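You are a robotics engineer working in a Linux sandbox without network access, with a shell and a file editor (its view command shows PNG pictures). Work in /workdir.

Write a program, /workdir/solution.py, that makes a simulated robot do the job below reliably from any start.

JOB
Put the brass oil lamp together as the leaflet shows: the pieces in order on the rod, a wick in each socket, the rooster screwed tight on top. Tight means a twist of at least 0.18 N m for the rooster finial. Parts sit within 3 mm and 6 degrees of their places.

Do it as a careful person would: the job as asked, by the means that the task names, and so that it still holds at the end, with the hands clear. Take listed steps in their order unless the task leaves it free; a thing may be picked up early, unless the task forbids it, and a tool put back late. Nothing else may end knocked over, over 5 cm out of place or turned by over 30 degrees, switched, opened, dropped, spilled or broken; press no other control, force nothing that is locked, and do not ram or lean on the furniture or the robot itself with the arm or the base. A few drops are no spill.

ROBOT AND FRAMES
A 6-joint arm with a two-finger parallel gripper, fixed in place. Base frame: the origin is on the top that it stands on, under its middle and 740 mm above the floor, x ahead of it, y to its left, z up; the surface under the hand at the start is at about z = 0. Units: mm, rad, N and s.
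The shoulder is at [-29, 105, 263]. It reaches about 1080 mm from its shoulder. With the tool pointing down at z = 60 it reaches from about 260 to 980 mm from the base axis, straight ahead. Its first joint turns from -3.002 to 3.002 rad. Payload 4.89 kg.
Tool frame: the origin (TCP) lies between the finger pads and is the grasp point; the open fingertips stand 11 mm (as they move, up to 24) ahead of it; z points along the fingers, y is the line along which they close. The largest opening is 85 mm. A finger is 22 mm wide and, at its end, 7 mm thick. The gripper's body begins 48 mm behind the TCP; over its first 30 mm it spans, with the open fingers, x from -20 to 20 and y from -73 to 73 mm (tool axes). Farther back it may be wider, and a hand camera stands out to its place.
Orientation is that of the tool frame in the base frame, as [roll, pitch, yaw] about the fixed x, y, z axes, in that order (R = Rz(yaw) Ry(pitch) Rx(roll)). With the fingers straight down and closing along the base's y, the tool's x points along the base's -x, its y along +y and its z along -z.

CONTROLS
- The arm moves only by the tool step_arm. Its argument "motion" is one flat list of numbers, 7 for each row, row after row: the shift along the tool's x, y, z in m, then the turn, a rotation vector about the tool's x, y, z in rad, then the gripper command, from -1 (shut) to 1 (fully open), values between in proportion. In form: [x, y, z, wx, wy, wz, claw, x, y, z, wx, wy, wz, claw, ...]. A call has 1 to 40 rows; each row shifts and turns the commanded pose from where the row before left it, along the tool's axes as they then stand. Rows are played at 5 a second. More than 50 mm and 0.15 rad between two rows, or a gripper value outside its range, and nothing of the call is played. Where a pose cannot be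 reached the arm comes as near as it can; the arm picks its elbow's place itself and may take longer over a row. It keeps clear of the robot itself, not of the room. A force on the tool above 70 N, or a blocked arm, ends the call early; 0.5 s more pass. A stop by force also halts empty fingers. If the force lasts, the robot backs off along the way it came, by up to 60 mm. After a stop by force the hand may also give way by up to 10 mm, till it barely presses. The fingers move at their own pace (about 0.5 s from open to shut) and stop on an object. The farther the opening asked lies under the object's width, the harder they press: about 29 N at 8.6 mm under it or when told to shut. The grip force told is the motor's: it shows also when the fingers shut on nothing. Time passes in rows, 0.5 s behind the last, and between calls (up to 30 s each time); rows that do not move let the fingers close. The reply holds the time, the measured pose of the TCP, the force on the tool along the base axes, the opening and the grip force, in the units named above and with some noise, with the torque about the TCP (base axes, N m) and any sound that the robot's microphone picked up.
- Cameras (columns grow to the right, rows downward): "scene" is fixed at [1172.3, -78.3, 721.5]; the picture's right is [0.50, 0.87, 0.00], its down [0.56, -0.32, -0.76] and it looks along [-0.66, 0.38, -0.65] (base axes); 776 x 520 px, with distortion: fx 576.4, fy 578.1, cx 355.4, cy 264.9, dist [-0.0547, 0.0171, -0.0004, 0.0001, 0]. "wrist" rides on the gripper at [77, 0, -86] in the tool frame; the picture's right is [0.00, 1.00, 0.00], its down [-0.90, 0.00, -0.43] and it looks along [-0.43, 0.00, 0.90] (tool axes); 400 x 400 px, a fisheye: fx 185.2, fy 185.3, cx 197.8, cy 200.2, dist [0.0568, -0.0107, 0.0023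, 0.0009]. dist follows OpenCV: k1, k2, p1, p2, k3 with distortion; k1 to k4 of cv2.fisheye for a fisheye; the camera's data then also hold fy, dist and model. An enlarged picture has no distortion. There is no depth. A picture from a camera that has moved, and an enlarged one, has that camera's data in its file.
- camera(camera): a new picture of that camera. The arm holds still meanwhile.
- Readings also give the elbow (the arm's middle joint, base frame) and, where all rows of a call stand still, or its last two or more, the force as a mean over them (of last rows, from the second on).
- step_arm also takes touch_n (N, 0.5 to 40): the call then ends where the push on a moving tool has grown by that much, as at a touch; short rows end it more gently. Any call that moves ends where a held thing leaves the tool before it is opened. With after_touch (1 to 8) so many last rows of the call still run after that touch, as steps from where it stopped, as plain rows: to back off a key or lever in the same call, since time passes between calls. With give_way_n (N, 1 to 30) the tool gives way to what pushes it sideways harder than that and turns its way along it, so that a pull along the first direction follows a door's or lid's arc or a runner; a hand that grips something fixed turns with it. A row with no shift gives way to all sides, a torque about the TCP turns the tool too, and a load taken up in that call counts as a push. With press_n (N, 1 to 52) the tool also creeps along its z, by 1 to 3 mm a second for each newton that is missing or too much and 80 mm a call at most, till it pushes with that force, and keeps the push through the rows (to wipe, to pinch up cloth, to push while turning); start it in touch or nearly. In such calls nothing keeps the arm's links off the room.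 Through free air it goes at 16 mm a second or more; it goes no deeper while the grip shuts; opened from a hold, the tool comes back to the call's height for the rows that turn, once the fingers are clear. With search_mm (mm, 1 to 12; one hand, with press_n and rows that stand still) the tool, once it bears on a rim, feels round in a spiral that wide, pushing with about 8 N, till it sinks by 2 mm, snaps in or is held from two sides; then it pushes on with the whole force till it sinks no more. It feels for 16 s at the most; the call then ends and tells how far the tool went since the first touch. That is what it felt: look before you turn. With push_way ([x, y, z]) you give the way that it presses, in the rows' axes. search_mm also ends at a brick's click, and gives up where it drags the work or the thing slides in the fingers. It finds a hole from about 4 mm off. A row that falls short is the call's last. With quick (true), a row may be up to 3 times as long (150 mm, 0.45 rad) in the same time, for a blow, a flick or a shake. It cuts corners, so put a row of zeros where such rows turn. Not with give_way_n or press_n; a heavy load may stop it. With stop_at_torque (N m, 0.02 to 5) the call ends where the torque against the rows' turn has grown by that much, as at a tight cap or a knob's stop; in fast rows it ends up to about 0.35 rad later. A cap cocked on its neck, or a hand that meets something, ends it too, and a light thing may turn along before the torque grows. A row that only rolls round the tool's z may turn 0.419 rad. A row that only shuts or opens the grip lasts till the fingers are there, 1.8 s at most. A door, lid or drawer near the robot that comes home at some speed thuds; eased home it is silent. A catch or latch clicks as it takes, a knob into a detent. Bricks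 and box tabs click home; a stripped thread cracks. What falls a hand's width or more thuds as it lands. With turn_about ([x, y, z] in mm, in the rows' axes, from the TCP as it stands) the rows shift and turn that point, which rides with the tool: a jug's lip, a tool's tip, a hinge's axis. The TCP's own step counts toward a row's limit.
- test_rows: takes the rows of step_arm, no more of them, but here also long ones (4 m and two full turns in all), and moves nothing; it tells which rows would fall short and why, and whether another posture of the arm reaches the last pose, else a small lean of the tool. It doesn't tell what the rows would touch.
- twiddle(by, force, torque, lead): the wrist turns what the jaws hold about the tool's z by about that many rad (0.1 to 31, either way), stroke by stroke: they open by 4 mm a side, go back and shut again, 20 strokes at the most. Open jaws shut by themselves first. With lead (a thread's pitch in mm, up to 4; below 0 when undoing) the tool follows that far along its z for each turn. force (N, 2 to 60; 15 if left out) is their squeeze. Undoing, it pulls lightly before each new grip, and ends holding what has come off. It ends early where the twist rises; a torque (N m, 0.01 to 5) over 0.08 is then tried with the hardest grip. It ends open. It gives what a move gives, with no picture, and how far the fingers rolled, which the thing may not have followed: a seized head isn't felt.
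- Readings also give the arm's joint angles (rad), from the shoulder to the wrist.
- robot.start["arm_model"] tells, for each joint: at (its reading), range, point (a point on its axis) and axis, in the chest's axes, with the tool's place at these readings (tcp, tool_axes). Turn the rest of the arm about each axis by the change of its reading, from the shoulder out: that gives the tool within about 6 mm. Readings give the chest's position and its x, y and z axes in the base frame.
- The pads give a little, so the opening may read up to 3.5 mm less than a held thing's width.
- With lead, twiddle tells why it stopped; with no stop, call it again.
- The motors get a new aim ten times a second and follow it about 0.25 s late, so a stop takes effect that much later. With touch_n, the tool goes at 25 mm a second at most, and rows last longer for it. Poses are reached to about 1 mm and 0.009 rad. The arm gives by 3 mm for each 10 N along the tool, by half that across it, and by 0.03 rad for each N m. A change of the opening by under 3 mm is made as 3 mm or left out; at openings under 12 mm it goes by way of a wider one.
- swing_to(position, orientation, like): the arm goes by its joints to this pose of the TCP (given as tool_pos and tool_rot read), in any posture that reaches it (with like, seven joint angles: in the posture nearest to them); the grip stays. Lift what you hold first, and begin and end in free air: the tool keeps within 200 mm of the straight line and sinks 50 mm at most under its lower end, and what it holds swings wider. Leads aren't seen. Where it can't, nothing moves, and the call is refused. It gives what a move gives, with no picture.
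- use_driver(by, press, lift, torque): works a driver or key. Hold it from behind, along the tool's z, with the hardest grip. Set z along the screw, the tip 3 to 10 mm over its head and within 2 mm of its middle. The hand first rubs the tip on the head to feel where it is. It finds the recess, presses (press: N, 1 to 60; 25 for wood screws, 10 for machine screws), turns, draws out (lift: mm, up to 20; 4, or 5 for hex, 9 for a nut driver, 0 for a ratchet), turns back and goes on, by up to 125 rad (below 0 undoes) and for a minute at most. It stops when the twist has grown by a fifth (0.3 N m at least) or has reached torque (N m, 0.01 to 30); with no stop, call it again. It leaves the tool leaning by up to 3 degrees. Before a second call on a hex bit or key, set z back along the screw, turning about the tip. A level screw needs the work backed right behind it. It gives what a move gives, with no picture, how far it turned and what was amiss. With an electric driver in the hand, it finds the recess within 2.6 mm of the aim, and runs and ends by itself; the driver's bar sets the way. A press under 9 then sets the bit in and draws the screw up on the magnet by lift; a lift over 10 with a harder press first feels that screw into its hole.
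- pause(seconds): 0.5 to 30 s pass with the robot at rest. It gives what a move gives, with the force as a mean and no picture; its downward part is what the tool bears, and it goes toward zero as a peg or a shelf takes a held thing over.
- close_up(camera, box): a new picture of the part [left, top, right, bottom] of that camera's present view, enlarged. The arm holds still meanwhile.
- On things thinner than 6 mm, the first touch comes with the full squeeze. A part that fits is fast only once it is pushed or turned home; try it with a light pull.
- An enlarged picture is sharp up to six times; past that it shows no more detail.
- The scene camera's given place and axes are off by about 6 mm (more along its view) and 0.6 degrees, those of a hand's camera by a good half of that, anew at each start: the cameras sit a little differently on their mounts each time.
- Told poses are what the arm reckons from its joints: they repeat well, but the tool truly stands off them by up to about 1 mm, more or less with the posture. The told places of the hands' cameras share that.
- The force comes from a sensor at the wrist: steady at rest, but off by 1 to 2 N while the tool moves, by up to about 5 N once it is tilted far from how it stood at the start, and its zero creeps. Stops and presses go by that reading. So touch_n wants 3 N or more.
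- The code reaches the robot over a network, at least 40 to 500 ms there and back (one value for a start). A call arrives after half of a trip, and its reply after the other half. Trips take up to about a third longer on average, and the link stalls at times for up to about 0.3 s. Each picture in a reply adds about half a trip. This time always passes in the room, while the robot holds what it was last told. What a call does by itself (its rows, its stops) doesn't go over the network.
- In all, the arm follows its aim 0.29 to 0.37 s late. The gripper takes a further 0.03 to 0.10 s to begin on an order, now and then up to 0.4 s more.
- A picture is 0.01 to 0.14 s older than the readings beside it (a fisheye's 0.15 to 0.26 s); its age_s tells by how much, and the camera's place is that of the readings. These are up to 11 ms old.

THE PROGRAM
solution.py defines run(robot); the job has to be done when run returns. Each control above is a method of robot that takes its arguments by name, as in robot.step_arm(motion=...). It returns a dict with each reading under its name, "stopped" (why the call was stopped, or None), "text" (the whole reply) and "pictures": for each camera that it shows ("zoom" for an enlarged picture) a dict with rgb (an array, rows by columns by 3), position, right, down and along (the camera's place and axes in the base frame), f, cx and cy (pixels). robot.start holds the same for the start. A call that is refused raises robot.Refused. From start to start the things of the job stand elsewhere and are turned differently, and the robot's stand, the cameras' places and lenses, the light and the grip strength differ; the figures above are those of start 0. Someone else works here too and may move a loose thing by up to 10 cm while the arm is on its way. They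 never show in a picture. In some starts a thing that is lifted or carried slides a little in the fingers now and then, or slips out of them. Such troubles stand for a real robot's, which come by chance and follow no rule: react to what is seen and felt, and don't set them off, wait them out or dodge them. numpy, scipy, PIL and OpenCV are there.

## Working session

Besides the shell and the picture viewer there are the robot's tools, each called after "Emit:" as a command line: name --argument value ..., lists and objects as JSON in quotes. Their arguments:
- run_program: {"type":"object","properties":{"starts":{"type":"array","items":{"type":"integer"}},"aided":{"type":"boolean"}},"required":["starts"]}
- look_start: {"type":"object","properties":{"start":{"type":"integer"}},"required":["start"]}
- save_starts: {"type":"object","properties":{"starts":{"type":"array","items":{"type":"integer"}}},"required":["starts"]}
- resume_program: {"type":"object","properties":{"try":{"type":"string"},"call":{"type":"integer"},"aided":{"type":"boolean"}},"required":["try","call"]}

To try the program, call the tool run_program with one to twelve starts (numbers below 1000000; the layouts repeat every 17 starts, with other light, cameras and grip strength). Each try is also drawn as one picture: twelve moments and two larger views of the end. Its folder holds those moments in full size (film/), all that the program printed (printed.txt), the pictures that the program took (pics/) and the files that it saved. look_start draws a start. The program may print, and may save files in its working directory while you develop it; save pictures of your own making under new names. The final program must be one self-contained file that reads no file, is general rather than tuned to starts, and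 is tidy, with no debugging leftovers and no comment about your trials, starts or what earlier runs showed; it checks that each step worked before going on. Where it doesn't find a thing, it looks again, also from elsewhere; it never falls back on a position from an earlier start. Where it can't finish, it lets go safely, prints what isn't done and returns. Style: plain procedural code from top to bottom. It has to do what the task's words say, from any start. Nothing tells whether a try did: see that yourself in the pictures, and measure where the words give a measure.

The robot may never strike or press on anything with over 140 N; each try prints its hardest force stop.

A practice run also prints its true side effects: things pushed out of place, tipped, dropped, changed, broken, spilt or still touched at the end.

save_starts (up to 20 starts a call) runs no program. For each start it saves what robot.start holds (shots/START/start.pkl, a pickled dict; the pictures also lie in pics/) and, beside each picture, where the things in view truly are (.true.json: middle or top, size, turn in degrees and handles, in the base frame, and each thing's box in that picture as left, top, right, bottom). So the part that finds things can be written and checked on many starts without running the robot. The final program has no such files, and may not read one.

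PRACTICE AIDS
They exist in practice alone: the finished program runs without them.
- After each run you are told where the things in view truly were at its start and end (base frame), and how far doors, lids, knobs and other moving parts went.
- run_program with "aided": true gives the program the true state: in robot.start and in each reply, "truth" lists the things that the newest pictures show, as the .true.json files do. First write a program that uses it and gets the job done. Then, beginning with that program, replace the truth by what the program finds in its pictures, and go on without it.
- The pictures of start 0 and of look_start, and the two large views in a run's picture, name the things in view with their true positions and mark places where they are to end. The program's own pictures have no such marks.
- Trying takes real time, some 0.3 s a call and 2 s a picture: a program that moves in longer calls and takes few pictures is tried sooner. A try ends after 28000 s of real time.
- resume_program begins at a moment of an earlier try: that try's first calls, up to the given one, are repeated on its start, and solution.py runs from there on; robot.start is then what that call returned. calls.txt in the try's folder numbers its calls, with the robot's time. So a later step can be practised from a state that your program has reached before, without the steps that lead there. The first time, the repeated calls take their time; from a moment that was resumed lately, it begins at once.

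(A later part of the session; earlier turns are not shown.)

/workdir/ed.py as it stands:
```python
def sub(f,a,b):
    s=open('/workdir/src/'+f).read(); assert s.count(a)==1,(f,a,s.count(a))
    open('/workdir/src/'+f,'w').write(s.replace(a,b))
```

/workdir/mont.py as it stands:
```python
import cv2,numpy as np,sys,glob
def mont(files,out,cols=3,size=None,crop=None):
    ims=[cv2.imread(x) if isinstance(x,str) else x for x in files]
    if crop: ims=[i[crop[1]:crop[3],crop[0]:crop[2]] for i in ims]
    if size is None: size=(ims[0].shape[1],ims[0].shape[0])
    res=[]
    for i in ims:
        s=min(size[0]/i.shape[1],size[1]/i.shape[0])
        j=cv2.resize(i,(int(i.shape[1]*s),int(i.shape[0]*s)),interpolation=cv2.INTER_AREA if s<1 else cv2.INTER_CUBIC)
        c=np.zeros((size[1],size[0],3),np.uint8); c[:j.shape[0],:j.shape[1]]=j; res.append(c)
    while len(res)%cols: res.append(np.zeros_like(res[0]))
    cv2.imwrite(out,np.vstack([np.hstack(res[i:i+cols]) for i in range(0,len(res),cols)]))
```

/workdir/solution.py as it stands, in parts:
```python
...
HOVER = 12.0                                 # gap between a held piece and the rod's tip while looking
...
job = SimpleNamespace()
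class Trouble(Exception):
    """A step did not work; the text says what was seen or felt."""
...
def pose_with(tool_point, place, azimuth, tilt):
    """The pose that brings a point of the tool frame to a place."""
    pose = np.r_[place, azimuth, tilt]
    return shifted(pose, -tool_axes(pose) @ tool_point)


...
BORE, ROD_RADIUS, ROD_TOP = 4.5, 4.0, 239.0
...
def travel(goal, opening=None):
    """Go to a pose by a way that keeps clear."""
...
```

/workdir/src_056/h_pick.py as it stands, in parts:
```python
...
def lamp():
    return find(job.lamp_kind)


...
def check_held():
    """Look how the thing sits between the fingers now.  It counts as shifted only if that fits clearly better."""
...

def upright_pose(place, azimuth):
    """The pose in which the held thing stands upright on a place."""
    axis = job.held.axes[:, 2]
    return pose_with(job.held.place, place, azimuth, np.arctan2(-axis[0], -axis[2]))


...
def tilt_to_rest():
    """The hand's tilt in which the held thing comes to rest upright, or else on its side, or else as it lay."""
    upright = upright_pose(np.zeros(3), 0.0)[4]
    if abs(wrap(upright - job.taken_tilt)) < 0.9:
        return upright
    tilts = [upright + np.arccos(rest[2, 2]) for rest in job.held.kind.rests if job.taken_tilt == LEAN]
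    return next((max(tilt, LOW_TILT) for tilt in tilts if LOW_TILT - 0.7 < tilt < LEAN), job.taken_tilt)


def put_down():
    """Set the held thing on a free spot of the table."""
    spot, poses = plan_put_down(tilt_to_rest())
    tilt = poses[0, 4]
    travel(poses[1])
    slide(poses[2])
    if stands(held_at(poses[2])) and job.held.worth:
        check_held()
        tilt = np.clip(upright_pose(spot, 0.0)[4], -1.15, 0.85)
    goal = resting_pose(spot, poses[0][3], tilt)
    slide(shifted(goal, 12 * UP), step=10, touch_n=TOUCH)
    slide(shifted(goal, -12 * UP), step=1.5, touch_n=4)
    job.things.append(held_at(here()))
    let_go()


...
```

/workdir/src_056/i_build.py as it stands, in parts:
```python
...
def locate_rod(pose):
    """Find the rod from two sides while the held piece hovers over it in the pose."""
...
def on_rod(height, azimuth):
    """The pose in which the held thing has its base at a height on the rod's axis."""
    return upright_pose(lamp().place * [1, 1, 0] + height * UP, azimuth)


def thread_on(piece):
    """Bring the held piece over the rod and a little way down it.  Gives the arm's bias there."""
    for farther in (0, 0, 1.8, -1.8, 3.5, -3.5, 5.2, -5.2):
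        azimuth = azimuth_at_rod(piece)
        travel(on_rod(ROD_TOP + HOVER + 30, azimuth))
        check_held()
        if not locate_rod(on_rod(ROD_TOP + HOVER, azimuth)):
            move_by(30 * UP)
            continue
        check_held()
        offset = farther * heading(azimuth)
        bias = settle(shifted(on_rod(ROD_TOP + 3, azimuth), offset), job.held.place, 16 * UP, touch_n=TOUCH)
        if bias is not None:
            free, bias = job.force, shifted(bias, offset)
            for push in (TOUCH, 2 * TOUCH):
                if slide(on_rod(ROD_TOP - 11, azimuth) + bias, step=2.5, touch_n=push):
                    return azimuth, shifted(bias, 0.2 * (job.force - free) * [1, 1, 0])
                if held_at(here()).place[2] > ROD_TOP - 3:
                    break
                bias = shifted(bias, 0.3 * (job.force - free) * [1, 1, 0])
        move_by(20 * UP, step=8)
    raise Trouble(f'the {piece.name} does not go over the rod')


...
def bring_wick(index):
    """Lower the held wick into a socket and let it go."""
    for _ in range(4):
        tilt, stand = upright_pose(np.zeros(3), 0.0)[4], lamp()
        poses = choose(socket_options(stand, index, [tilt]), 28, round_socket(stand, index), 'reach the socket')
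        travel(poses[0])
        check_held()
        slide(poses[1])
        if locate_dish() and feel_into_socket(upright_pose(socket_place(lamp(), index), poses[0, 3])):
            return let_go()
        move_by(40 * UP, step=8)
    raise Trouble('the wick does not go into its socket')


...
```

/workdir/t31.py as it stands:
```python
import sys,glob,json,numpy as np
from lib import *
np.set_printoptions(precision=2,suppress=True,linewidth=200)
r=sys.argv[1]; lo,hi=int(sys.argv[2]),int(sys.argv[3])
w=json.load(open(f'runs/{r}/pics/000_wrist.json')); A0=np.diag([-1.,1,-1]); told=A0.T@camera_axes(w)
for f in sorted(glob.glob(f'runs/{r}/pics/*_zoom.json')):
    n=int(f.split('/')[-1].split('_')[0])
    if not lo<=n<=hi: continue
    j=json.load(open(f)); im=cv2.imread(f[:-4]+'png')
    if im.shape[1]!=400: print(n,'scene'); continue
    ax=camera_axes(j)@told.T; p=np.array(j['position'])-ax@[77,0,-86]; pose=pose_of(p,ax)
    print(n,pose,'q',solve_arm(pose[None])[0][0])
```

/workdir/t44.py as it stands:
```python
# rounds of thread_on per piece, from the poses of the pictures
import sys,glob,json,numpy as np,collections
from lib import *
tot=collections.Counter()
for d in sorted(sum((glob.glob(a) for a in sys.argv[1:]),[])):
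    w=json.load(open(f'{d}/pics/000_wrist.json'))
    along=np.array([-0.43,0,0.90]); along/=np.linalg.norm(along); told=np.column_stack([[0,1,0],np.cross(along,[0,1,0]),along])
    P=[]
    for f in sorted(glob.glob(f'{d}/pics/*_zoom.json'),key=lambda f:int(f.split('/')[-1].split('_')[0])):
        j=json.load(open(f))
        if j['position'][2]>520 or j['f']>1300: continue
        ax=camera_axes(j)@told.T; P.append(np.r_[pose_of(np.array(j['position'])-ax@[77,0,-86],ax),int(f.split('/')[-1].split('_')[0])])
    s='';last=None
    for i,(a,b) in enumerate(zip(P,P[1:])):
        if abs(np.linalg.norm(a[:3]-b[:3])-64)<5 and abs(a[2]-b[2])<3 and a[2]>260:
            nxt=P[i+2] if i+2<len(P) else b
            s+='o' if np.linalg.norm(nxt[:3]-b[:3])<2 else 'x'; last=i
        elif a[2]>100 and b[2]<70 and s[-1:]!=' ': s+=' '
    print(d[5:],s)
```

```bash
cd /workdir && python3 - <<'E'
from ed import sub
sub('h_pick.py','''def upright_pose(place, azimuth):
    """The pose in which the held thing stands upright on a place."""
    axis = job.held.axes[:, 2]
    return pose_with(job.held.place, place, azimuth, np.arctan2(-axis[0], -axis[2]))
''','''def upright_tilt():
    """The hand's tilt in which the held thing stands upright."""
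    return np.arctan2(-job.held.axes[0, 2], -job.held.axes[2, 2])


def upright_pose(place, azimuth):
    """The pose in which the held thing stands upright on a place."""
    return pose_with(job.held.place, place, azimuth, upright_tilt())
''')
sub('h_pick.py',"upright = upright_pose(np.zeros(3), 0.0)[4]","upright = upright_tilt()")
sub('h_pick.py',"np.clip(upright_pose(spot, 0.0)[4], -1.15, 0.85)","np.clip(upright_tilt(), -1.15, 0.85)")
sub('i_build.py','''        tilt, stand = upright_pose(np.zeros(3), 0.0)[4], lamp()
''','''        tilt, stand = upright_tilt(), lamp()
''')
sub('i_build.py','''        travel(on_rod(ROD_TOP + HOVER + 30, azimuth))
        check_held()
        if not locate_rod(''','''        travel(on_rod(ROD_TOP + HOVER + 30, azimuth))
        check_held()
        if upright_tilt() < piece.tilts[0] - 0.11:
            raise Trouble(f'the {piece.name} has tipped between the fingers')
        if not locate_rod(''')
E
./build.sh; awk 'length>120' solution.py; python3 -m pyflakes solution.py 2>&1 | head; grep -n "upright_pose(np.zeros" solution.py; cp solution.py v/sol_057.py; rm -rf src_057; cp -r src src_057
```

```text
1922 solution.py
python3.13: No module named pyflakes
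1525:        spout = tool_axes(upright_pose(np.zeros(3), 0.0)) @ job.held.axes[:, 0]
```

Emit:
run_program --starts '[4024,4025,4026,4027,4028,4029,4030,4031,4032,4033,4034,4035]'

```text
start 4024: the program ran to its end; ended at 967 s after 471 calls; force stops 0; side effects: none; picture: runs/057_start4024/film.png
truly, at the start (base frame, mm): oil lamp foot middle [584.0, -197.0, 119.0], turned -43.0 degrees; tall baluster middle [381.0, -274.0, 24.0], turned 108.0 degrees; flat lamp collar middle [868.0, -234.0, 7.0], turned -168.0 degrees; large oil dish middle [430.0, -54.0, 14.0], turned 86.0 degrees; ball bead middle [560.0, -322.0, 13.0], turned -127.0 degrees; waisted baluster middle [688.0, -394.0, 16.0], turned 28.0 degrees; small oil dish middle [752.0, -564.0, 12.0], turned -49.0 degrees; cone bead middle [428.0, -414.0, 10.0], turned 17.0 degrees; lamp wick middle [912.0, -423.0, 18.0], turned 15.0 degrees; lamp wick middle [913.0, -291.0, 18.0], turned 55.0 degrees; lamp wick middle [658.0, -317.0, 18.0], turned 174.0 degrees; lamp wick middle [639.0, -379.0, 18.0], turned -5.0 degrees; lamp wick middle [681.0, -280.0, 18.0], turned 7.0 degrees; rooster finial middle [680.0, -486.0, 10.0], turned 121.0 degrees
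truly, at the end (base frame, mm): oil lamp foot middle [584.0, -197.0, 119.0], turned -43.0 degrees; large oil dish middle [584.0, -202.0, 114.0], turned 6.0 degrees; ball bead middle [584.0, -197.0, 141.0], turned 156.0 degrees; waisted baluster middle [584.0, -197.0, 170.0], turned 137.0 degrees; small oil dish middle [584.0, -200.0, 197.0], turned 4.0 degrees; cone bead middle [584.0, -196.0, 219.0], turned 46.0 degrees; lamp wick middle [589.0, -239.0, 123.0], turned 140.0 degrees; lamp wick middle [605.0, -159.0, 123.0], turned -100.0 degrees; lamp wick middle [555.0, -165.0, 123.0], turned 69.0 degrees; lamp wick middle [545.0, -215.0, 123.0], turned -57.0 degrees; rooster finial middle [585.0, -196.0, 261.0], turned -123.0 degrees; lamp leaflet middle [537.0, 202.0, 133.0], turned -53.0 degrees
The lamp is assembled and the rooster is tight.

start 4025: the program ran to its end; ended at 938 s after 490 calls; force stops 0; side effects: none; picture: runs/057_start4025/film.png
truly, at the start (base frame, mm): oil lamp foot middle [219.0, 493.0, 119.0], turned 112.0 degrees; tall baluster middle [128.0, 243.0, 24.0], turned -159.0 degrees; flat lamp collar middle [333.0, 388.0, 7.0], turned 73.0 degrees; large oil dish middle [-13.0, 420.0, 14.0], turned -129.0 degrees; ball bead middle [309.0, 267.0, 13.0], turned 83.0 degrees; waisted baluster middle [438.0, 485.0, 16.0], turned -135.0 degrees; small oil dish middle [603.0, 670.0, 12.0], turned 96.0 degrees; cone bead middle [-98.0, 310.0, 10.0], turned 79.0 degrees; lamp wick middle [240.0, 798.0, 18.0], turned 161.0 degrees; lamp wick middle [414.0, 714.0, 18.0], turned -24.0 degrees; lamp wick middle [455.0, 430.0, 18.0], turned 142.0 degrees; lamp wick middle [477.0, 790.0, 18.0], turned -179.0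 degrees; lamp wick middle [498.0, 498.0, 18.0], turned 80.0 degrees; rooster finial middle [398.0, 601.0, 10.0], turned 172.0 degrees; wick rack middle [304.0, 757.0, 7.0], turned 45.0 degrees
truly, at the end (base frame, mm): oil lamp foot middle [220.0, 413.0, 119.0], turned 112.0 degrees; tall baluster middle [220.0, 413.0, 64.0], turned 60.0 degrees; large oil dish middle [225.0, 411.0, 114.0], turned 63.0 degrees; ball bead middle [220.0, 413.0, 141.0], turned 84.0 degrees; waisted baluster middle [220.0, 414.0, 170.0], turned 175.0 degrees; small oil dish middle [219.0, 416.0, 197.0], turned -152.0 degrees; cone bead middle [220.0, 414.0, 219.0], turned -98.0 degrees; lamp wick middle [201.0, 451.0, 123.0], turned -34.0 degrees; lamp wick middle [259.0, 394.0, 123.0], turned 71.0 degrees; lamp wick middle [251.0, 444.0, 123.0], turned -100.0 degrees; lamp wick middle [214.0, 370.0, 123.0], turned -122.0 degrees; lamp wick middle [177.0, 406.0, 123.0], turned 72.0 degrees; rooster finial middle [221.0, 413.0, 261.0], turned 145.0 degrees
The lamp is assembled and the rooster is tight.

start 4026: the program ran to its end; ended at 1153 s after 557 calls; force stops 0; side effects: none; picture: runs/057_start4026/film.png
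truly, at the start (base frame, mm): oil lamp foot middle [298.0, -536.0, 119.0], turned 178.0 degrees; tall baluster middle [226.0, -372.0, 24.0], turned 161.0 degrees; flat lamp collar middle [28.0, -625.0, 7.0], turned -127.0 degrees; large oil dish middle [401.0, -272.0, 14.0], turned 90.0 degrees; ball bead middle [244.0, -309.0, 13.0], turned 85.0 degrees; waisted baluster middle [399.0, -404.0, 16.0], turned 113.0 degrees; small oil dish middle [599.0, -700.0, 12.0], turned 164.0 degrees; cone bead middle [228.0, -101.0, 10.0], turned -107.0 degrees; lamp wick middle [345.0, -423.0, 18.0], turned 121.0 degrees; lamp wick middle [321.0, -686.0, 18.0], turned -145.0 degrees; lamp wick middle [544.0, -609.0, 18.0], turned -40.0 degrees; lamp wick middle [481.0, -616.0, 18.0], turned 142.0 degrees; lamp wick middle [181.0, -625.0, 18.0], turned -88.0 degrees; rooster finial middle [432.0, -544.0, 10.0], turned -126.0 degrees; lamp leaflet middle [603.0, -217.0, 133.0], turned -88.0 degrees; wick rack middle [420.0, -700.0, 7.0], turned -90.0 degrees
truly, at the end (base frame, mm): oil lamp foot middle [296.0, -605.0, 119.0], turned 177.0 degrees; tall baluster middle [296.0, -606.0, 64.0], turned -158.0 degrees; large oil dish middle [301.0, -604.0, 114.0], turned 104.0 degrees; ball bead middle [296.0, -606.0, 141.0], turned 165.0 degrees; waisted baluster middle [296.0, -606.0, 170.0], turned 49.0 degrees; small oil dish middle [296.0, -602.0, 197.0], turned 174.0 degrees; cone bead middle [296.0, -606.0, 219.0], turned -132.0 degrees; lamp wick middle [338.0, -596.0, 123.0], turned -65.0 degrees; lamp wick middle [256.0, -590.0, 123.0], turned 84.0 degrees; lamp wick middle [299.0, -563.0, 123.0], turned -35.0 degrees; lamp wick middle [268.0, -639.0, 123.0],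 turned -119.0 degrees; lamp wick middle [319.0, -642.0, 123.0], turned -10.0 degrees; rooster finial middle [295.0, -604.0, 261.0], turned -71.0 degrees; lamp leaflet middle [603.0, -217.0, 133.0], turned -88.0 degrees
Trouble: the small dish has slipped out of the fingers.
The lamp is assembled and the rooster is tight.

start 4027: the program ran to its end; ended at 935 s after 485 calls; force stops 0; side effects: none; picture: runs/057_start4027/film.png
truly, at the start (base frame, mm): oil lamp foot middle [311.0, -459.0, 119.0], turned 91.0 degrees; tall baluster middle [97.0, -395.0, 24.0], turned -8.0 degrees; flat lamp collar middle [246.0, -609.0, 7.0], turned -168.0 degrees; large oil dish middle [337.0, -179.0, 14.0], turned 109.0 degrees; ball bead middle [178.0, -412.0, 13.0], turned -52.0 degrees; waisted baluster middle [443.0, -476.0, 16.0], turned -101.0 degrees; small oil dish middle [279.0, -800.0, 12.0], turned -136.0 degrees; cone bead middle [149.0, -630.0, 10.0], turned -19.0 degrees; lamp wick middle [477.0, -416.0, 18.0], turned 149.0 degrees; lamp wick middle [105.0, -694.0, 18.0], turned 92.0 degrees; lamp wick middle [363.0, -361.0, 18.0], turned 135.0 degrees; lamp wick middle [595.0, -581.0, 18.0], turned 74.0 degrees; lamp wick middle [366.0, -709.0, 18.0], turned -149.0 degrees; rooster finial middle [41.0, -673.0, 10.0], turned -81.0 degrees; wick rack middle [420.0, -700.0, 7.0], turned -90.0 degrees
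truly, at the end (base frame, mm): oil lamp foot middle [311.0, -458.0, 119.0], turned 91.0 degrees; tall baluster middle [310.0, -458.0, 64.0], turned 87.0 degrees; large oil dish middle [310.0, -464.0, 114.0], turned -6.0 degrees; ball bead middle [310.0, -458.0, 141.0], turned 147.0 degrees; waisted baluster middle [310.0, -457.0, 170.0], turned 49.0 degrees; small oil dish middle [309.0, -454.0, 197.0], turned -150.0 degrees; cone bead middle [310.0, -457.0, 219.0], turned 6.0 degrees; lamp wick middle [305.0, -501.0, 123.0], turned 131.0 degrees; lamp wick middle [289.0, -420.0, 123.0], turned -118.0 degrees; lamp wick middle [350.0, -476.0, 123.0], turned 31.0 degrees; lamp wick middle [268.0, -467.0, 123.0], turned 36.0 degrees; lamp wick middle [340.0, -426.0, 123.0], turned -101.0 degrees; rooster finial middle [309.0, -458.0, 261.0], turned 20.0 degrees; lamp leaflet middle [542.0, -174.0, 133.0], turned -89.0 degrees
The lamp is assembled and the rooster is tight.

start 4028: the program ran to its end; ended at 969 s after 514 calls; force stops 0; side effects: none; picture: runs/057_start4028/film.png
truly, at the start (base frame, mm): oil lamp foot middle [230.0, 580.0, 119.0], turned 46.0 degrees; tall baluster middle [367.0, 461.0, 24.0], turned -143.0 degrees; flat lamp collar middle [467.0, 452.0, 7.0], turned -169.0 degrees; large oil dish middle [16.0, 379.0, 14.0], turned 25.0 degrees; ball bead middle [301.0, 342.0, 13.0], turned -28.0 degrees; waisted baluster middle [112.0, 527.0, 16.0], turned -75.0 degrees; small oil dish middle [255.0, 922.0, 12.0], turned 140.0 degrees; cone bead middle [178.0, 301.0, 10.0], turned 31.0 degrees; lamp wick middle [60.0, 599.0, 18.0], turned 139.0 degrees; lamp wick middle [42.0, 660.0, 18.0], turned 46.0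 degrees; lamp wick middle [212.0, 463.0, 18.0], turned 33.0 degrees; lamp wick middle [329.0, 618.0, 18.0], turned -159.0 degrees; lamp wick middle [541.0, 739.0, 18.0], turned -142.0 degrees; rooster finial middle [363.0, 766.0, 10.0], turned 176.0 degrees
truly, at the end (base frame, mm): oil lamp foot middle [231.0, 580.0, 119.0], turned 45.0 degrees; tall baluster middle [231.0, 580.0, 64.0], turned -103.0 degrees; large oil dish middle [236.0, 578.0, 114.0], turned 68.0 degrees; ball bead middle [231.0, 580.0, 141.0], turned -89.0 degrees; waisted baluster middle [231.0, 580.0, 170.0], turned -54.0 degrees; small oil dish middle [234.0, 579.0, 197.0], turned 68.0 degrees; cone bead middle [231.0, 580.0, 219.0], turned 40.0 degrees; lamp wick middle [189.0, 569.0, 123.0], turned 73.0 degrees; lamp wick middle [271.0, 564.0, 123.0], turned 104.0 degrees; lamp wick middle [258.0, 613.0, 123.0], turned -120.0 degrees; lamp wick middle [228.0, 537.0, 123.0], turned -118.0 degrees; rooster finial middle [229.0, 581.0, 261.0], turned -26.0 degrees
The lamp is assembled and the rooster is tight.

start 4029: the program ran to its end; ended at 954 s after 481 calls; force stops 0; side effects: none; picture: runs/057_start4029/film.png
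truly, at the start (base frame, mm): oil lamp foot middle [500.0, 315.0, 119.0], turned 0.0 degrees; tall baluster middle [328.0, 290.0, 24.0], turned -16.0 degrees; flat lamp collar middle [457.0, 438.0, 7.0], turned 156.0 degrees; large oil dish middle [243.0, 412.0, 14.0], turned 85.0 degrees; ball bead middle [330.0, 58.0, 13.0], turned -45.0 degrees; waisted baluster middle [319.0, 147.0, 16.0], turned 93.0 degrees; small oil dish middle [856.0, 321.0, 12.0], turned -18.0 degrees; cone bead middle [215.0, 234.0, 10.0], turned 146.0 degrees; lamp wick middle [618.0, 202.0, 18.0], turned 31.0 degrees; lamp wick middle [721.0, 227.0, 18.0], turned 145.0 degrees; lamp wick middle [520.0, 166.0, 18.0], turned -19.0 degrees; lamp wick middle [547.0, 201.0, 18.0], turned 159.0 degrees; lamp wick middle [654.0, 311.0, 18.0], turned -144.0 degrees; rooster finial middle [561.0, 569.0, 10.0], turned 91.0 degrees; lamp leaflet middle [230.0, 604.0, 133.0], turned 0.0 degrees
truly, at the end (base frame, mm): oil lamp foot middle [498.0, 314.0, 119.0], turned 0.0 degrees; tall baluster middle [498.0, 314.0, 64.0], turned -96.0 degrees; large oil dish middle [498.0, 309.0, 114.0], turned -3.0 degrees; ball bead middle [498.0, 314.0, 141.0], turned -108.0 degrees; waisted baluster middle [498.0, 314.0, 170.0], turned 15.0 degrees; small oil dish middle [498.0, 311.0, 197.0], turned -3.0 degrees; cone bead middle [498.0, 314.0, 219.0], turned -55.0 degrees; lamp wick middle [538.0, 298.0, 123.0], turned 150.0 degrees; lamp wick middle [456.0, 303.0, 123.0], turned 139.0 degrees; lamp wick middle [495.0, 271.0, 123.0], turned -12.0 degrees; lamp wick middle [475.0, 350.0, 123.0], turned 31.0 degrees; lamp wick middle [525.0, 347.0, 123.0], turned -63.0 degrees; rooster finial middle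 [498.0, 316.0, 261.0], turned -68.0 degrees
Trouble: the hand met something on its way down to the large dish.
The lamp is assembled and the rooster is tight.

start 4030: the program ran to its end; ended at 997 s after 472 calls; force stops 0; side effects: none; picture: runs/057_start4030/film.png
truly, at the start (base frame, mm): oil lamp foot middle [572.0, -283.0, 119.0], turned -47.0 degrees; tall baluster middle [406.0, -141.0, 24.0], turned 37.0 degrees; flat lamp collar middle [609.0, -532.0, 7.0], turned -107.0 degrees; large oil dish middle [427.0, 67.0, 14.0], turned -51.0 degrees; ball bead middle [476.0, -98.0, 13.0], turned -118.0 degrees; waisted baluster middle [760.0, -501.0, 16.0], turned 15.0 degrees; small oil dish middle [838.0, -434.0, 12.0], turned -51.0 degrees; cone bead middle [339.0, -56.0, 10.0], turned 103.0 degrees; lamp wick middle [730.0, -437.0, 18.0], turned 126.0 degrees; lamp wick middle [644.0, -166.0, 18.0], turned 22.0 degrees; lamp wick middle [772.0, -320.0, 18.0], turned 160.0 degrees; lamp wick middle [652.0, -340.0, 18.0], turned 55.0 degrees; lamp wick middle [506.0, -443.0, 18.0], turned -73.0 degrees; rooster finial middle [388.0, -359.0, 10.0], turned -62.0 degrees
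truly, at the end (base frame, mm): oil lamp foot middle [572.0, -283.0, 119.0], turned -48.0 degrees; tall baluster middle [572.0, -283.0, 64.0], turned -52.0 degrees; large oil dish middle [570.0, -279.0, 114.0], turned -162.0 degrees; ball bead middle [572.0, -283.0, 141.0], turned -91.0 degrees; waisted baluster middle [571.0, -283.0, 170.0], turned -35.0 degrees; small oil dish middle [569.0, -283.0, 197.0], turned -90.0 degrees; cone bead middle [571.0, -284.0, 219.0], turned -99.0 degrees; lamp wick middle [529.0, -284.0, 123.0], turned -134.0 degrees; lamp wick middle [607.0, -309.0, 123.0], turned -105.0 degrees; lamp wick middle [559.0, -325.0, 123.0], turned 12.0 degrees; lamp wick middle [606.0, -258.0, 123.0], turned 121.0 degrees; lamp wick middle [558.0, -242.0, 123.0], turned -144.0 degrees; rooster finial middle [573.0, -282.0, 261.0], turned -128.0 degrees
The lamp is assembled and the rooster is tight.

start 4031: the program ran to its end; ended at 980 s after 462 calls; force stops 0; side effects: none; picture: runs/057_start4031/film.png
truly, at the start (base frame, mm): oil lamp foot middle [460.0, 349.0, 119.0], turned -17.0 degrees; tall baluster middle [563.0, 102.0, 24.0], turned 107.0 degrees; flat lamp collar middle [615.0, 553.0, 7.0], turned 21.0 degrees; large oil dish middle [247.0, 332.0, 14.0], turned 6.0 degrees; ball bead middle [363.0, 79.0, 13.0], turned -50.0 degrees; waisted baluster middle [686.0, 538.0, 16.0], turned 175.0 degrees; small oil dish middle [920.0, 457.0, 12.0], turned 152.0 degrees; cone bead middle [375.0, 150.0, 10.0], turned -72.0 degrees; lamp wick middle [532.0, 514.0, 18.0], turned 144.0 degrees; lamp wick middle [510.0, 156.0, 18.0], turned -160.0 degrees; lamp wick middle [748.0, 318.0, 18.0], turned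 165.0 degrees; lamp wick middle [655.0, 482.0, 18.0], turned 31.0 degrees; lamp wick middle [613.0, 107.0, 18.0], turned -63.0 degrees; rooster finial middle [498.0, 215.0, 10.0], turned 74.0 degrees; lamp leaflet middle [255.0, 598.0, 133.0], turned 2.0 degrees
truly, at the end (base frame, mm): oil lamp foot middle [458.0, 348.0, 119.0], turned -17.0 degrees; tall baluster middle [458.0, 348.0, 64.0], turned 138.0 degrees; large oil dish middle [453.0, 345.0, 114.0], turned -66.0 degrees; ball bead middle [457.0, 348.0, 141.0], turned -98.0 degrees; waisted baluster middle [457.0, 348.0, 170.0], turned 64.0 degrees; small oil dish middle [459.0, 351.0, 197.0], turned 150.0 degrees; cone bead middle [458.0, 348.0, 219.0], turned -64.0 degrees; lamp wick middle [478.0, 385.0, 123.0], turned -136.0 degrees; lamp wick middle [499.0, 339.0, 123.0], turned -47.0 degrees; lamp wick middle [462.0, 305.0, 123.0], turned 48.0 degrees; lamp wick middle [418.0, 330.0, 123.0], turned -48.0 degrees; rooster finial middle [457.0, 349.0, 261.0], turned -62.0 degrees
The lamp is assembled and the rooster is tight.

start 4032: the program ran to its end; ended at 1025 s after 516 calls; force stops 0; side effects: none; picture: runs/057_start4032/film.png
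truly, at the start (base frame, mm): oil lamp foot middle [420.0, 108.0, 119.0], turned 176.0 degrees; tall baluster middle [353.0, 425.0, 24.0], turned 13.0 degrees; flat lamp collar middle [461.0, 266.0, 7.0], turned 23.0 degrees; large oil dish middle [218.0, 385.0, 14.0], turned 5.0 degrees; ball bead middle [260.0, 199.0, 13.0], turned 67.0 degrees; waisted baluster middle [584.0, 271.0, 16.0], turned -149.0 degrees; small oil dish middle [638.0, 167.0, 12.0], turned 175.0 degrees; cone bead middle [187.0, 215.0, 10.0], turned 4.0 degrees; lamp wick middle [673.0, 346.0, 18.0], turned 22.0 degrees; lamp wick middle [451.0, 445.0, 18.0], turned 0.0 degrees; lamp wick middle [838.0, 259.0, 18.0], turned -2.0 degrees; lamp wick middle [613.0, 366.0, 18.0], turned -176.0 degrees; lamp wick middle [761.0, 600.0, 18.0], turned 160.0 degrees; rooster finial middle [378.0, 281.0, 10.0], turned 71.0 degrees; lamp leaflet middle [247.0, 592.0, 133.0], turned 5.0 degrees
truly, at the end (base frame, mm): oil lamp foot middle [420.0, 106.0, 119.0], turned 176.0 degrees; tall baluster middle [420.0, 106.0, 64.0], turned 22.0 degrees; large oil dish middle [418.0, 101.0, 114.0], turned -29.0 degrees; ball bead middle [420.0, 106.0, 141.0], turned 114.0 degrees; waisted baluster middle [420.0, 106.0, 170.0], turned -41.0 degrees; small oil dish middle [420.0, 109.0, 197.0], turned -174.0 degrees; cone bead middle [420.0, 105.0, 219.0], turned -48.0 degrees; lamp wick middle [415.0, 149.0, 123.0], turned -151.0 degrees; lamp wick middle [449.0, 75.0, 123.0], turned 82.0 degrees; lamp wick middle [378.0, 114.0, 123.0], turned -50.0 degrees; lamp wick middle [460.0, 124.0, 123.0], turned 119.0 degrees; lamp wick middle [400.0, 68.0, 123.0], turned 180.0 degrees; rooster finial middle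 [420.0, 107.0, 261.0], turned -91.0 degrees
The lamp is assembled and the rooster is tight.

start 4033: the program ran to its end; ended at 1132 s after 510 calls; force stops 0; side effects: none; picture: runs/057_start4033/film.png
truly, at the start (base frame, mm): oil lamp foot middle [612.0, -185.0, 119.0], turned -41.0 degrees; tall baluster middle [500.0, -358.0, 24.0], turned 35.0 degrees; flat lamp collar middle [708.0, -588.0, 7.0], turned 106.0 degrees; large oil dish middle [359.0, 39.0, 14.0], turned 82.0 degrees; ball bead middle [428.0, -161.0, 13.0], turned -89.0 degrees; waisted baluster middle [875.0, -226.0, 16.0], turned 50.0 degrees; small oil dish middle [868.0, -517.0, 12.0], turned 59.0 degrees; cone bead middle [578.0, -65.0, 10.0], turned 39.0 degrees; lamp wick middle [769.0, -488.0, 18.0], turned 79.0 degrees; lamp wick middle [873.0, -408.0, 18.0], turned 175.0 degrees; lamp wick middle [641.0, -66.0, 18.0], turned -43.0 degrees; lamp wick middle [731.0, -476.0, 18.0], turned 41.0 degrees; lamp wick middle [685.0, -298.0, 18.0], turned 155.0 degrees; rooster finial middle [896.0, -127.0, 10.0], turned -41.0 degrees; lamp leaflet middle [556.0, 191.0, 133.0], turned -52.0 degrees
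truly, at the end (base frame, mm): oil lamp foot middle [610.0, -184.0, 119.0], turned -41.0 degrees; tall baluster middle [609.0, -184.0, 64.0], turned 65.0 degrees; large oil dish middle [606.0, -188.0, 114.0], turned -45.0 degrees; ball bead middle [610.0, -184.0, 141.0], turned -1.0 degrees; waisted baluster middle [609.0, -184.0, 170.0], turned -10.0 degrees; small oil dish middle [613.0, -184.0, 197.0], turned 98.0 degrees; cone bead middle [609.0, -184.0, 219.0], turned 91.0 degrees; lamp wick middle [571.0, -165.0, 123.0], turned 72.0 degrees; lamp wick middle [579.0, -215.0, 123.0], turned -121.0 degrees; lamp wick middle [616.0, -141.0, 123.0], turned -92.0 degrees; lamp wick middle [630.0, -223.0, 123.0], turned -163.0 degrees; lamp wick middle [653.0, -177.0, 123.0], turned -126.0 degrees; rooster finial middle [610.0, -183.0, 261.0], turned -117.0 degrees; lamp leaflet middle [556.0, 191.0, 133.0], turned -52.0 degrees
The lamp is assembled and the rooster is tight.

start 4034: the program ran to its end; ended at 1410 s after 670 calls; force stops 0; side effects: none; picture: runs/057_start4034/film.png
truly, at the start (base frame, mm): oil lamp foot middle [258.0, -525.0, 119.0], turned -74.0 degrees; tall baluster middle [231.0, -394.0, 24.0], turned -108.0 degrees; flat lamp collar middle [108.0, -677.0, 7.0], turned -4.0 degrees; large oil dish middle [368.0, -166.0, 14.0], turned 116.0 degrees; ball bead middle [143.0, -299.0, 13.0], turned 17.0 degrees; waisted baluster middle [496.0, -536.0, 16.0], turned -57.0 degrees; small oil dish middle [195.0, -797.0, 12.0], turned 158.0 degrees; cone bead middle [133.0, -361.0, 10.0], turned 154.0 degrees; lamp wick middle [594.0, -708.0, 18.0], turned -71.0 degrees; lamp wick middle [484.0, -700.0,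 18.0], turned -23.0 degrees; lamp wick middle [292.0, -691.0, 18.0], turned -166.0 degrees; lamp wick middle [493.0, -818.0, 18.0], turned 10.0 degrees; lamp wick middle [389.0, -899.0, 18.0], turned 164.0 degrees; rooster finial middle [45.0, -577.0, 10.0], turned 2.0 degrees; lamp leaflet middle [588.0, -190.0, 133.0], turned -90.0 degrees; wick rack middle [420.0, -700.0, 7.0], turned -90.0 degrees
truly, at the end (base frame, mm): oil lamp foot middle [199.0, -496.0, 119.0], turned -74.0 degrees; tall baluster middle [199.0, -496.0, 64.0], turned -88.0 degrees; large oil dish middle [196.0, -500.0, 114.0], turned -38.0 degrees; ball bead middle [199.0, -496.0, 141.0], turned 57.0 degrees; waisted baluster middle [199.0, -496.0, 170.0], turned 122.0 degrees; small oil dish middle [202.0, -495.0, 197.0], turned 105.0 degrees; cone bead middle [199.0, -496.0, 219.0], turned -94.0 degrees; lamp wick middle [223.0, -531.0, 123.0], turned 100.0 degrees; lamp wick middle [240.0, -484.0, 123.0], turned 172.0 degrees; lamp wick middle [201.0, -452.0, 123.0], turned 81.0 degrees; lamp wick middle [159.0, -481.0, 123.0], turned 25.0 degrees; lamp wick middle [173.0, -529.0, 123.0], turned -98.0 degrees; rooster finial middle [201.0, -496.0, 261.0], turned -172.0 degrees
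Trouble: the rooster does not stay upright.
The lamp is assembled and the rooster is tight.

start 4035: the program ran to its end; ended at 1001 s after 471 calls; force stops 0; side effects: none; picture: runs/057_start4035/film.png
truly, at the start (base frame, mm): oil lamp foot middle [163.0, 554.0, 119.0], turned -33.0 degrees; tall baluster middle [172.0, 385.0, 24.0], turned -82.0 degrees; flat lamp collar middle [314.0, 746.0, 7.0], turned -117.0 degrees; large oil dish middle [-1.0, 363.0, 14.0], turned 39.0 degrees; ball bead middle [241.0, 449.0, 13.0], turned -151.0 degrees; waisted baluster middle [336.0, 662.0, 16.0], turned 35.0 degrees; small oil dish middle [85.0, 887.0, 12.0], turned -44.0 degrees; cone bead middle [368.0, 501.0, 10.0], turned -130.0 degrees; lamp wick middle [266.0, 511.0, 18.0], turned 160.0 degrees; lamp wick middle [118.0, 658.0, 18.0], turned 61.0 degrees; lamp wick middle [-11.0, 532.0, 18.0], turned -79.0 degrees; lamp wick middle [53.0, 650.0, 18.0], turned 156.0 degrees; lamp wick middle [320.0, 905.0, 18.0], turned -165.0 degrees; rooster finial middle [538.0, 724.0, 10.0], turned -79.0 degrees; lamp leaflet middle [-289.0, 466.0, 133.0], turned 50.0 degrees
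truly, at the end (base frame, mm): oil lamp foot middle [163.0, 554.0, 119.0], turned -33.0 degrees; tall baluster middle [163.0, 554.0, 64.0], turned -12.0 degrees; large oil dish middle [168.0, 555.0, 114.0], turned 102.0 degrees; ball bead middle [163.0, 553.0, 141.0], turned 168.0 degrees; waisted baluster middle [163.0, 553.0, 170.0], turned 30.0 degrees; small oil dish middle [165.0, 550.0, 197.0], turned 29.0 degrees; cone bead middle [163.0, 553.0, 219.0], turned -112.0 degrees; lamp wick middle [168.0, 597.0, 123.0], turned -73.0 degrees; lamp wick middle [204.0, 562.0, 123.0], turned -31.0 degrees; lamp wick middle [124.0, 571.0, 123.0], turned 147.0 degrees; lamp wick middle [134.0, 522.0, 123.0], turned -117.0 degrees; lamp wick middle [184.0, 516.0, 123.0], turned -116.0 degrees; rooster finial middle [164.0, 553.0, 261.0], turned 155.0 degrees
The lamp is assembled and the rooster is tight.
```

```bash
cd /workdir; python3 t44.py 'runs/057_*'; cat ends.py; python3 ends.py 057_start4024 057_start4028 057_start4031 051_start4023; python3 t31.py 057_start4034 440 680 | cut -c1-100
```

```text
057_start4024  o o o o o o o o
057_start4025  o o o o o o o o
057_start4026 x o o o o o o o x
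057_start4027  o o o o o o o o
057_start4028  o o o o o o o o
057_start4029  o o o o o o o o
057_start4030  o o o o o oo o o
057_start4031  o o o o o o o o
057_start4032  o o o o o o o o
057_start4033  o o o o o o o o
057_start4034  o o o o o o o o
057_start4035  o o o o o o o o
import sys,cv2,numpy as np
from mont import mont
ims=[]
for r in sys.argv[1:]:
    im=cv2.imread(f'runs/{r}/film.png')[600:]
    cv2.putText(im,r,(5,390),0,0.7,(255,255,255),2); ims.append(im)
mont(ims,'/tmp/ends.png',cols=1)
440 [  47.77 -572.24  149.38   -1.45    0.73] q [-1.74  0.76  1.27  1.33  1.77  2.92]
447 [  46.77 -570.95   29.29   -1.54    0.74] q [-1.77  0.92  1.32  1.52  1.72  2.97]
450 [  46.   -570.73   51.11   -1.54    0.74] q [-1.77  0.89  1.32  1.48  1.72  2.97]
453 [  22.37 -688.65   59.09    0.35   -1.  ] q [-2.03  1.08  1.02  1.25  0.95  0.47]
460 [  39.13 -686.    169.03    1.95   -0.2 ] q [-1.76  0.68  1.34  1.85  1.68 -0.56]
467 [  38.37 -682.41   48.94    1.95   -0.2 ] q [-1.76  0.83  1.43  2.08  1.68 -0.56]
470 [  38.11 -682.17   70.61    1.95   -0.21] q [-1.76  0.8   1.42  2.04  1.68 -0.56]
473 [  38.9  -681.04   83.75    2.09   -0.2 ] q [-1.75  0.77  1.43  2.05  1.7  -0.69]
480 [  38.67 -683.53  169.17    2.08   -0.2 ] q [-1.75  0.67  1.36  1.88  1.7  -0.68]
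487 [  37.98 -681.32   48.97    2.08   -0.2 ] q [-1.75  0.82  1.44  2.11  1.7  -0.69]
490 [  38.08 -681.08   70.94    2.08   -0.2 ] q [-1.75  0.79  1.44  2.07  1.7  -0.69]
493 [  38.94 -680.59   83.95    2.09   -0.2 ] q [-1.75  0.77  1.44  2.05  1.7  -0.69]
499 [  38.54 -684.33  168.73    2.12   -0.2 ] q [-1.75  0.67  1.37  1.88  1.7  -0.72]
507 [  38.49 -681.21   49.43    2.08   -0.2 ] q [-1.75  0.82  1.44  2.11  1.7  -0.69]
510 [  38.49 -680.78   71.02    2.08   -0.2 ] q [-1.75  0.79  1.44  2.07  1.7  -0.69]
513 [  38.85 -680.75   84.23    2.1    -0.2 ] q [-1.75  0.77  1.43  2.05  1.7  -0.7 ]
519 [  37.94 -683.16  167.62    2.13   -0.19] q [-1.75  0.66  1.38  1.9   1.7  -0.73]
526 [  37.94 -681.01   49.33    2.09   -0.19] q [-1.76  0.82  1.45  2.12  1.7  -0.69]
530 [  38.1  -681.47   71.13    2.09   -0.2 ] q [-1.75  0.79  1.44  2.07  1.7  -0.69]
533 [  38.82 -680.53   83.55    2.09   -0.2 ] q [-1.75  0.77  1.44  2.05  1.7  -0.69]
540 [  38.03 -684.31  167.05    2.12   -0.2 ] q [-1.75  0.67  1.37  1.88  1.71 -0.72]
547 [  38.66 -681.84   48.63    2.1    -0.19] q [-1.75  0.82  1.45  2.12  1.7  -0.7 ]
550 [  38.52 -681.53   70.51    2.1    -0.19] q [-1.75  0.79  1.44  2.08  1.7  -0.7 ]
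554 [  38.   -681.21   83.28    2.09   -0.2 ] q [-1.76  0.77  1.44  2.06  1.7  -0.7 ]
560 [  38.28 -682.75  168.73    2.06   -0.2 ] q [-1.76  0.67  1.36  1.88  1.7  -0.66]
568 [  37.72 -680.83   49.34    2.09   -0.2 ] q [-1.76  0.82  1.45  2.11  1.7  -0.69]
572 [  38.09 -680.88   70.81    2.09   -0.19] q [-1.76  0.78  1.45  2.08  1.69 -0.69]
575 [  36.74 -679.21   84.7     2.44   -0.16] q [-1.75  0.74  1.51  2.17  1.71 -1.05]
581 [  37.44 -682.09  167.44    2.47   -0.19] q [-1.74  0.64  1.43  1.98  1.74 -1.06]
588 [  38.08 -680.11   49.35    2.45   -0.2 ] q [-1.74  0.81  1.49  2.2   1.75 -1.04]
592 [  38.2  -680.64   70.93    2.45   -0.19] q [-1.74  0.77  1.49  2.16  1.74 -1.04]
595 [  38.82 -680.85   83.93    2.1    -0.19] q [-1.75  0.77  1.44  2.06  1.7  -0.7 ]
602 [  37.47 -681.87  168.76    2.11   -0.19] q [-1.76  0.66  1.38  1.89  1.7  -0.71]
609 [  38.61 -680.77   48.8     2.09   -0.2 ] q [-1.75  0.82  1.45  2.11  1.7  -0.69]
612 [  38.72 -680.35   70.6     2.09   -0.2 ] q [-1.75  0.79  1.44  2.07  1.7  -0.69]
615 [  38.8  -680.65   83.79    2.09   -0.2 ] q [-1.75  0.77  1.44  2.05  1.7  -0.69]
621 [  38.4  -681.73  168.02    2.08   -0.2 ] q [-1.75  0.67  1.37  1.88  1.7  -0.68]
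629 [  39.11 -679.65   49.12    2.09   -0.2 ] q [-1.75  0.82  1.45  2.11  1.7  -0.69]
632 [  39.28 -679.64   70.92    2.09   -0.2 ] q [-1.75  0.79  1.44  2.07  1.7  -0.69]
635 [  38.46 -717.99   85.33    1.74   -0.17] q [-1.77  0.84  1.29  1.96  1.63 -0.36]
641 [  37.84 -720.63  165.66    1.78    0.  ] q [-1.79  0.67  1.4   2.07  1.57 -0.42]
648 [  37.43 -720.16   46.56    1.74   -0.01] q [-1.79  0.84  1.46  2.29  1.57 -0.39]
652 [  37.97 -719.18   69.78    1.74    0.  ] q [-1.79  0.8   1.46  2.26  1.57 -0.39]
654 [ 193.95 -496.62  330.45    4.28    0.02] q [-1.57  0.06  1.8   1.85  1.56 -2.71]
656 [ 226.47 -509.93  311.14    4.28    0.02] q [-1.51  0.12  1.78  1.89  1.56 -2.65]
658 [ 168.45 -483.3   310.85    4.28    0.02] q [-1.63  0.03  1.89  1.9   1.56 -2.77]
```

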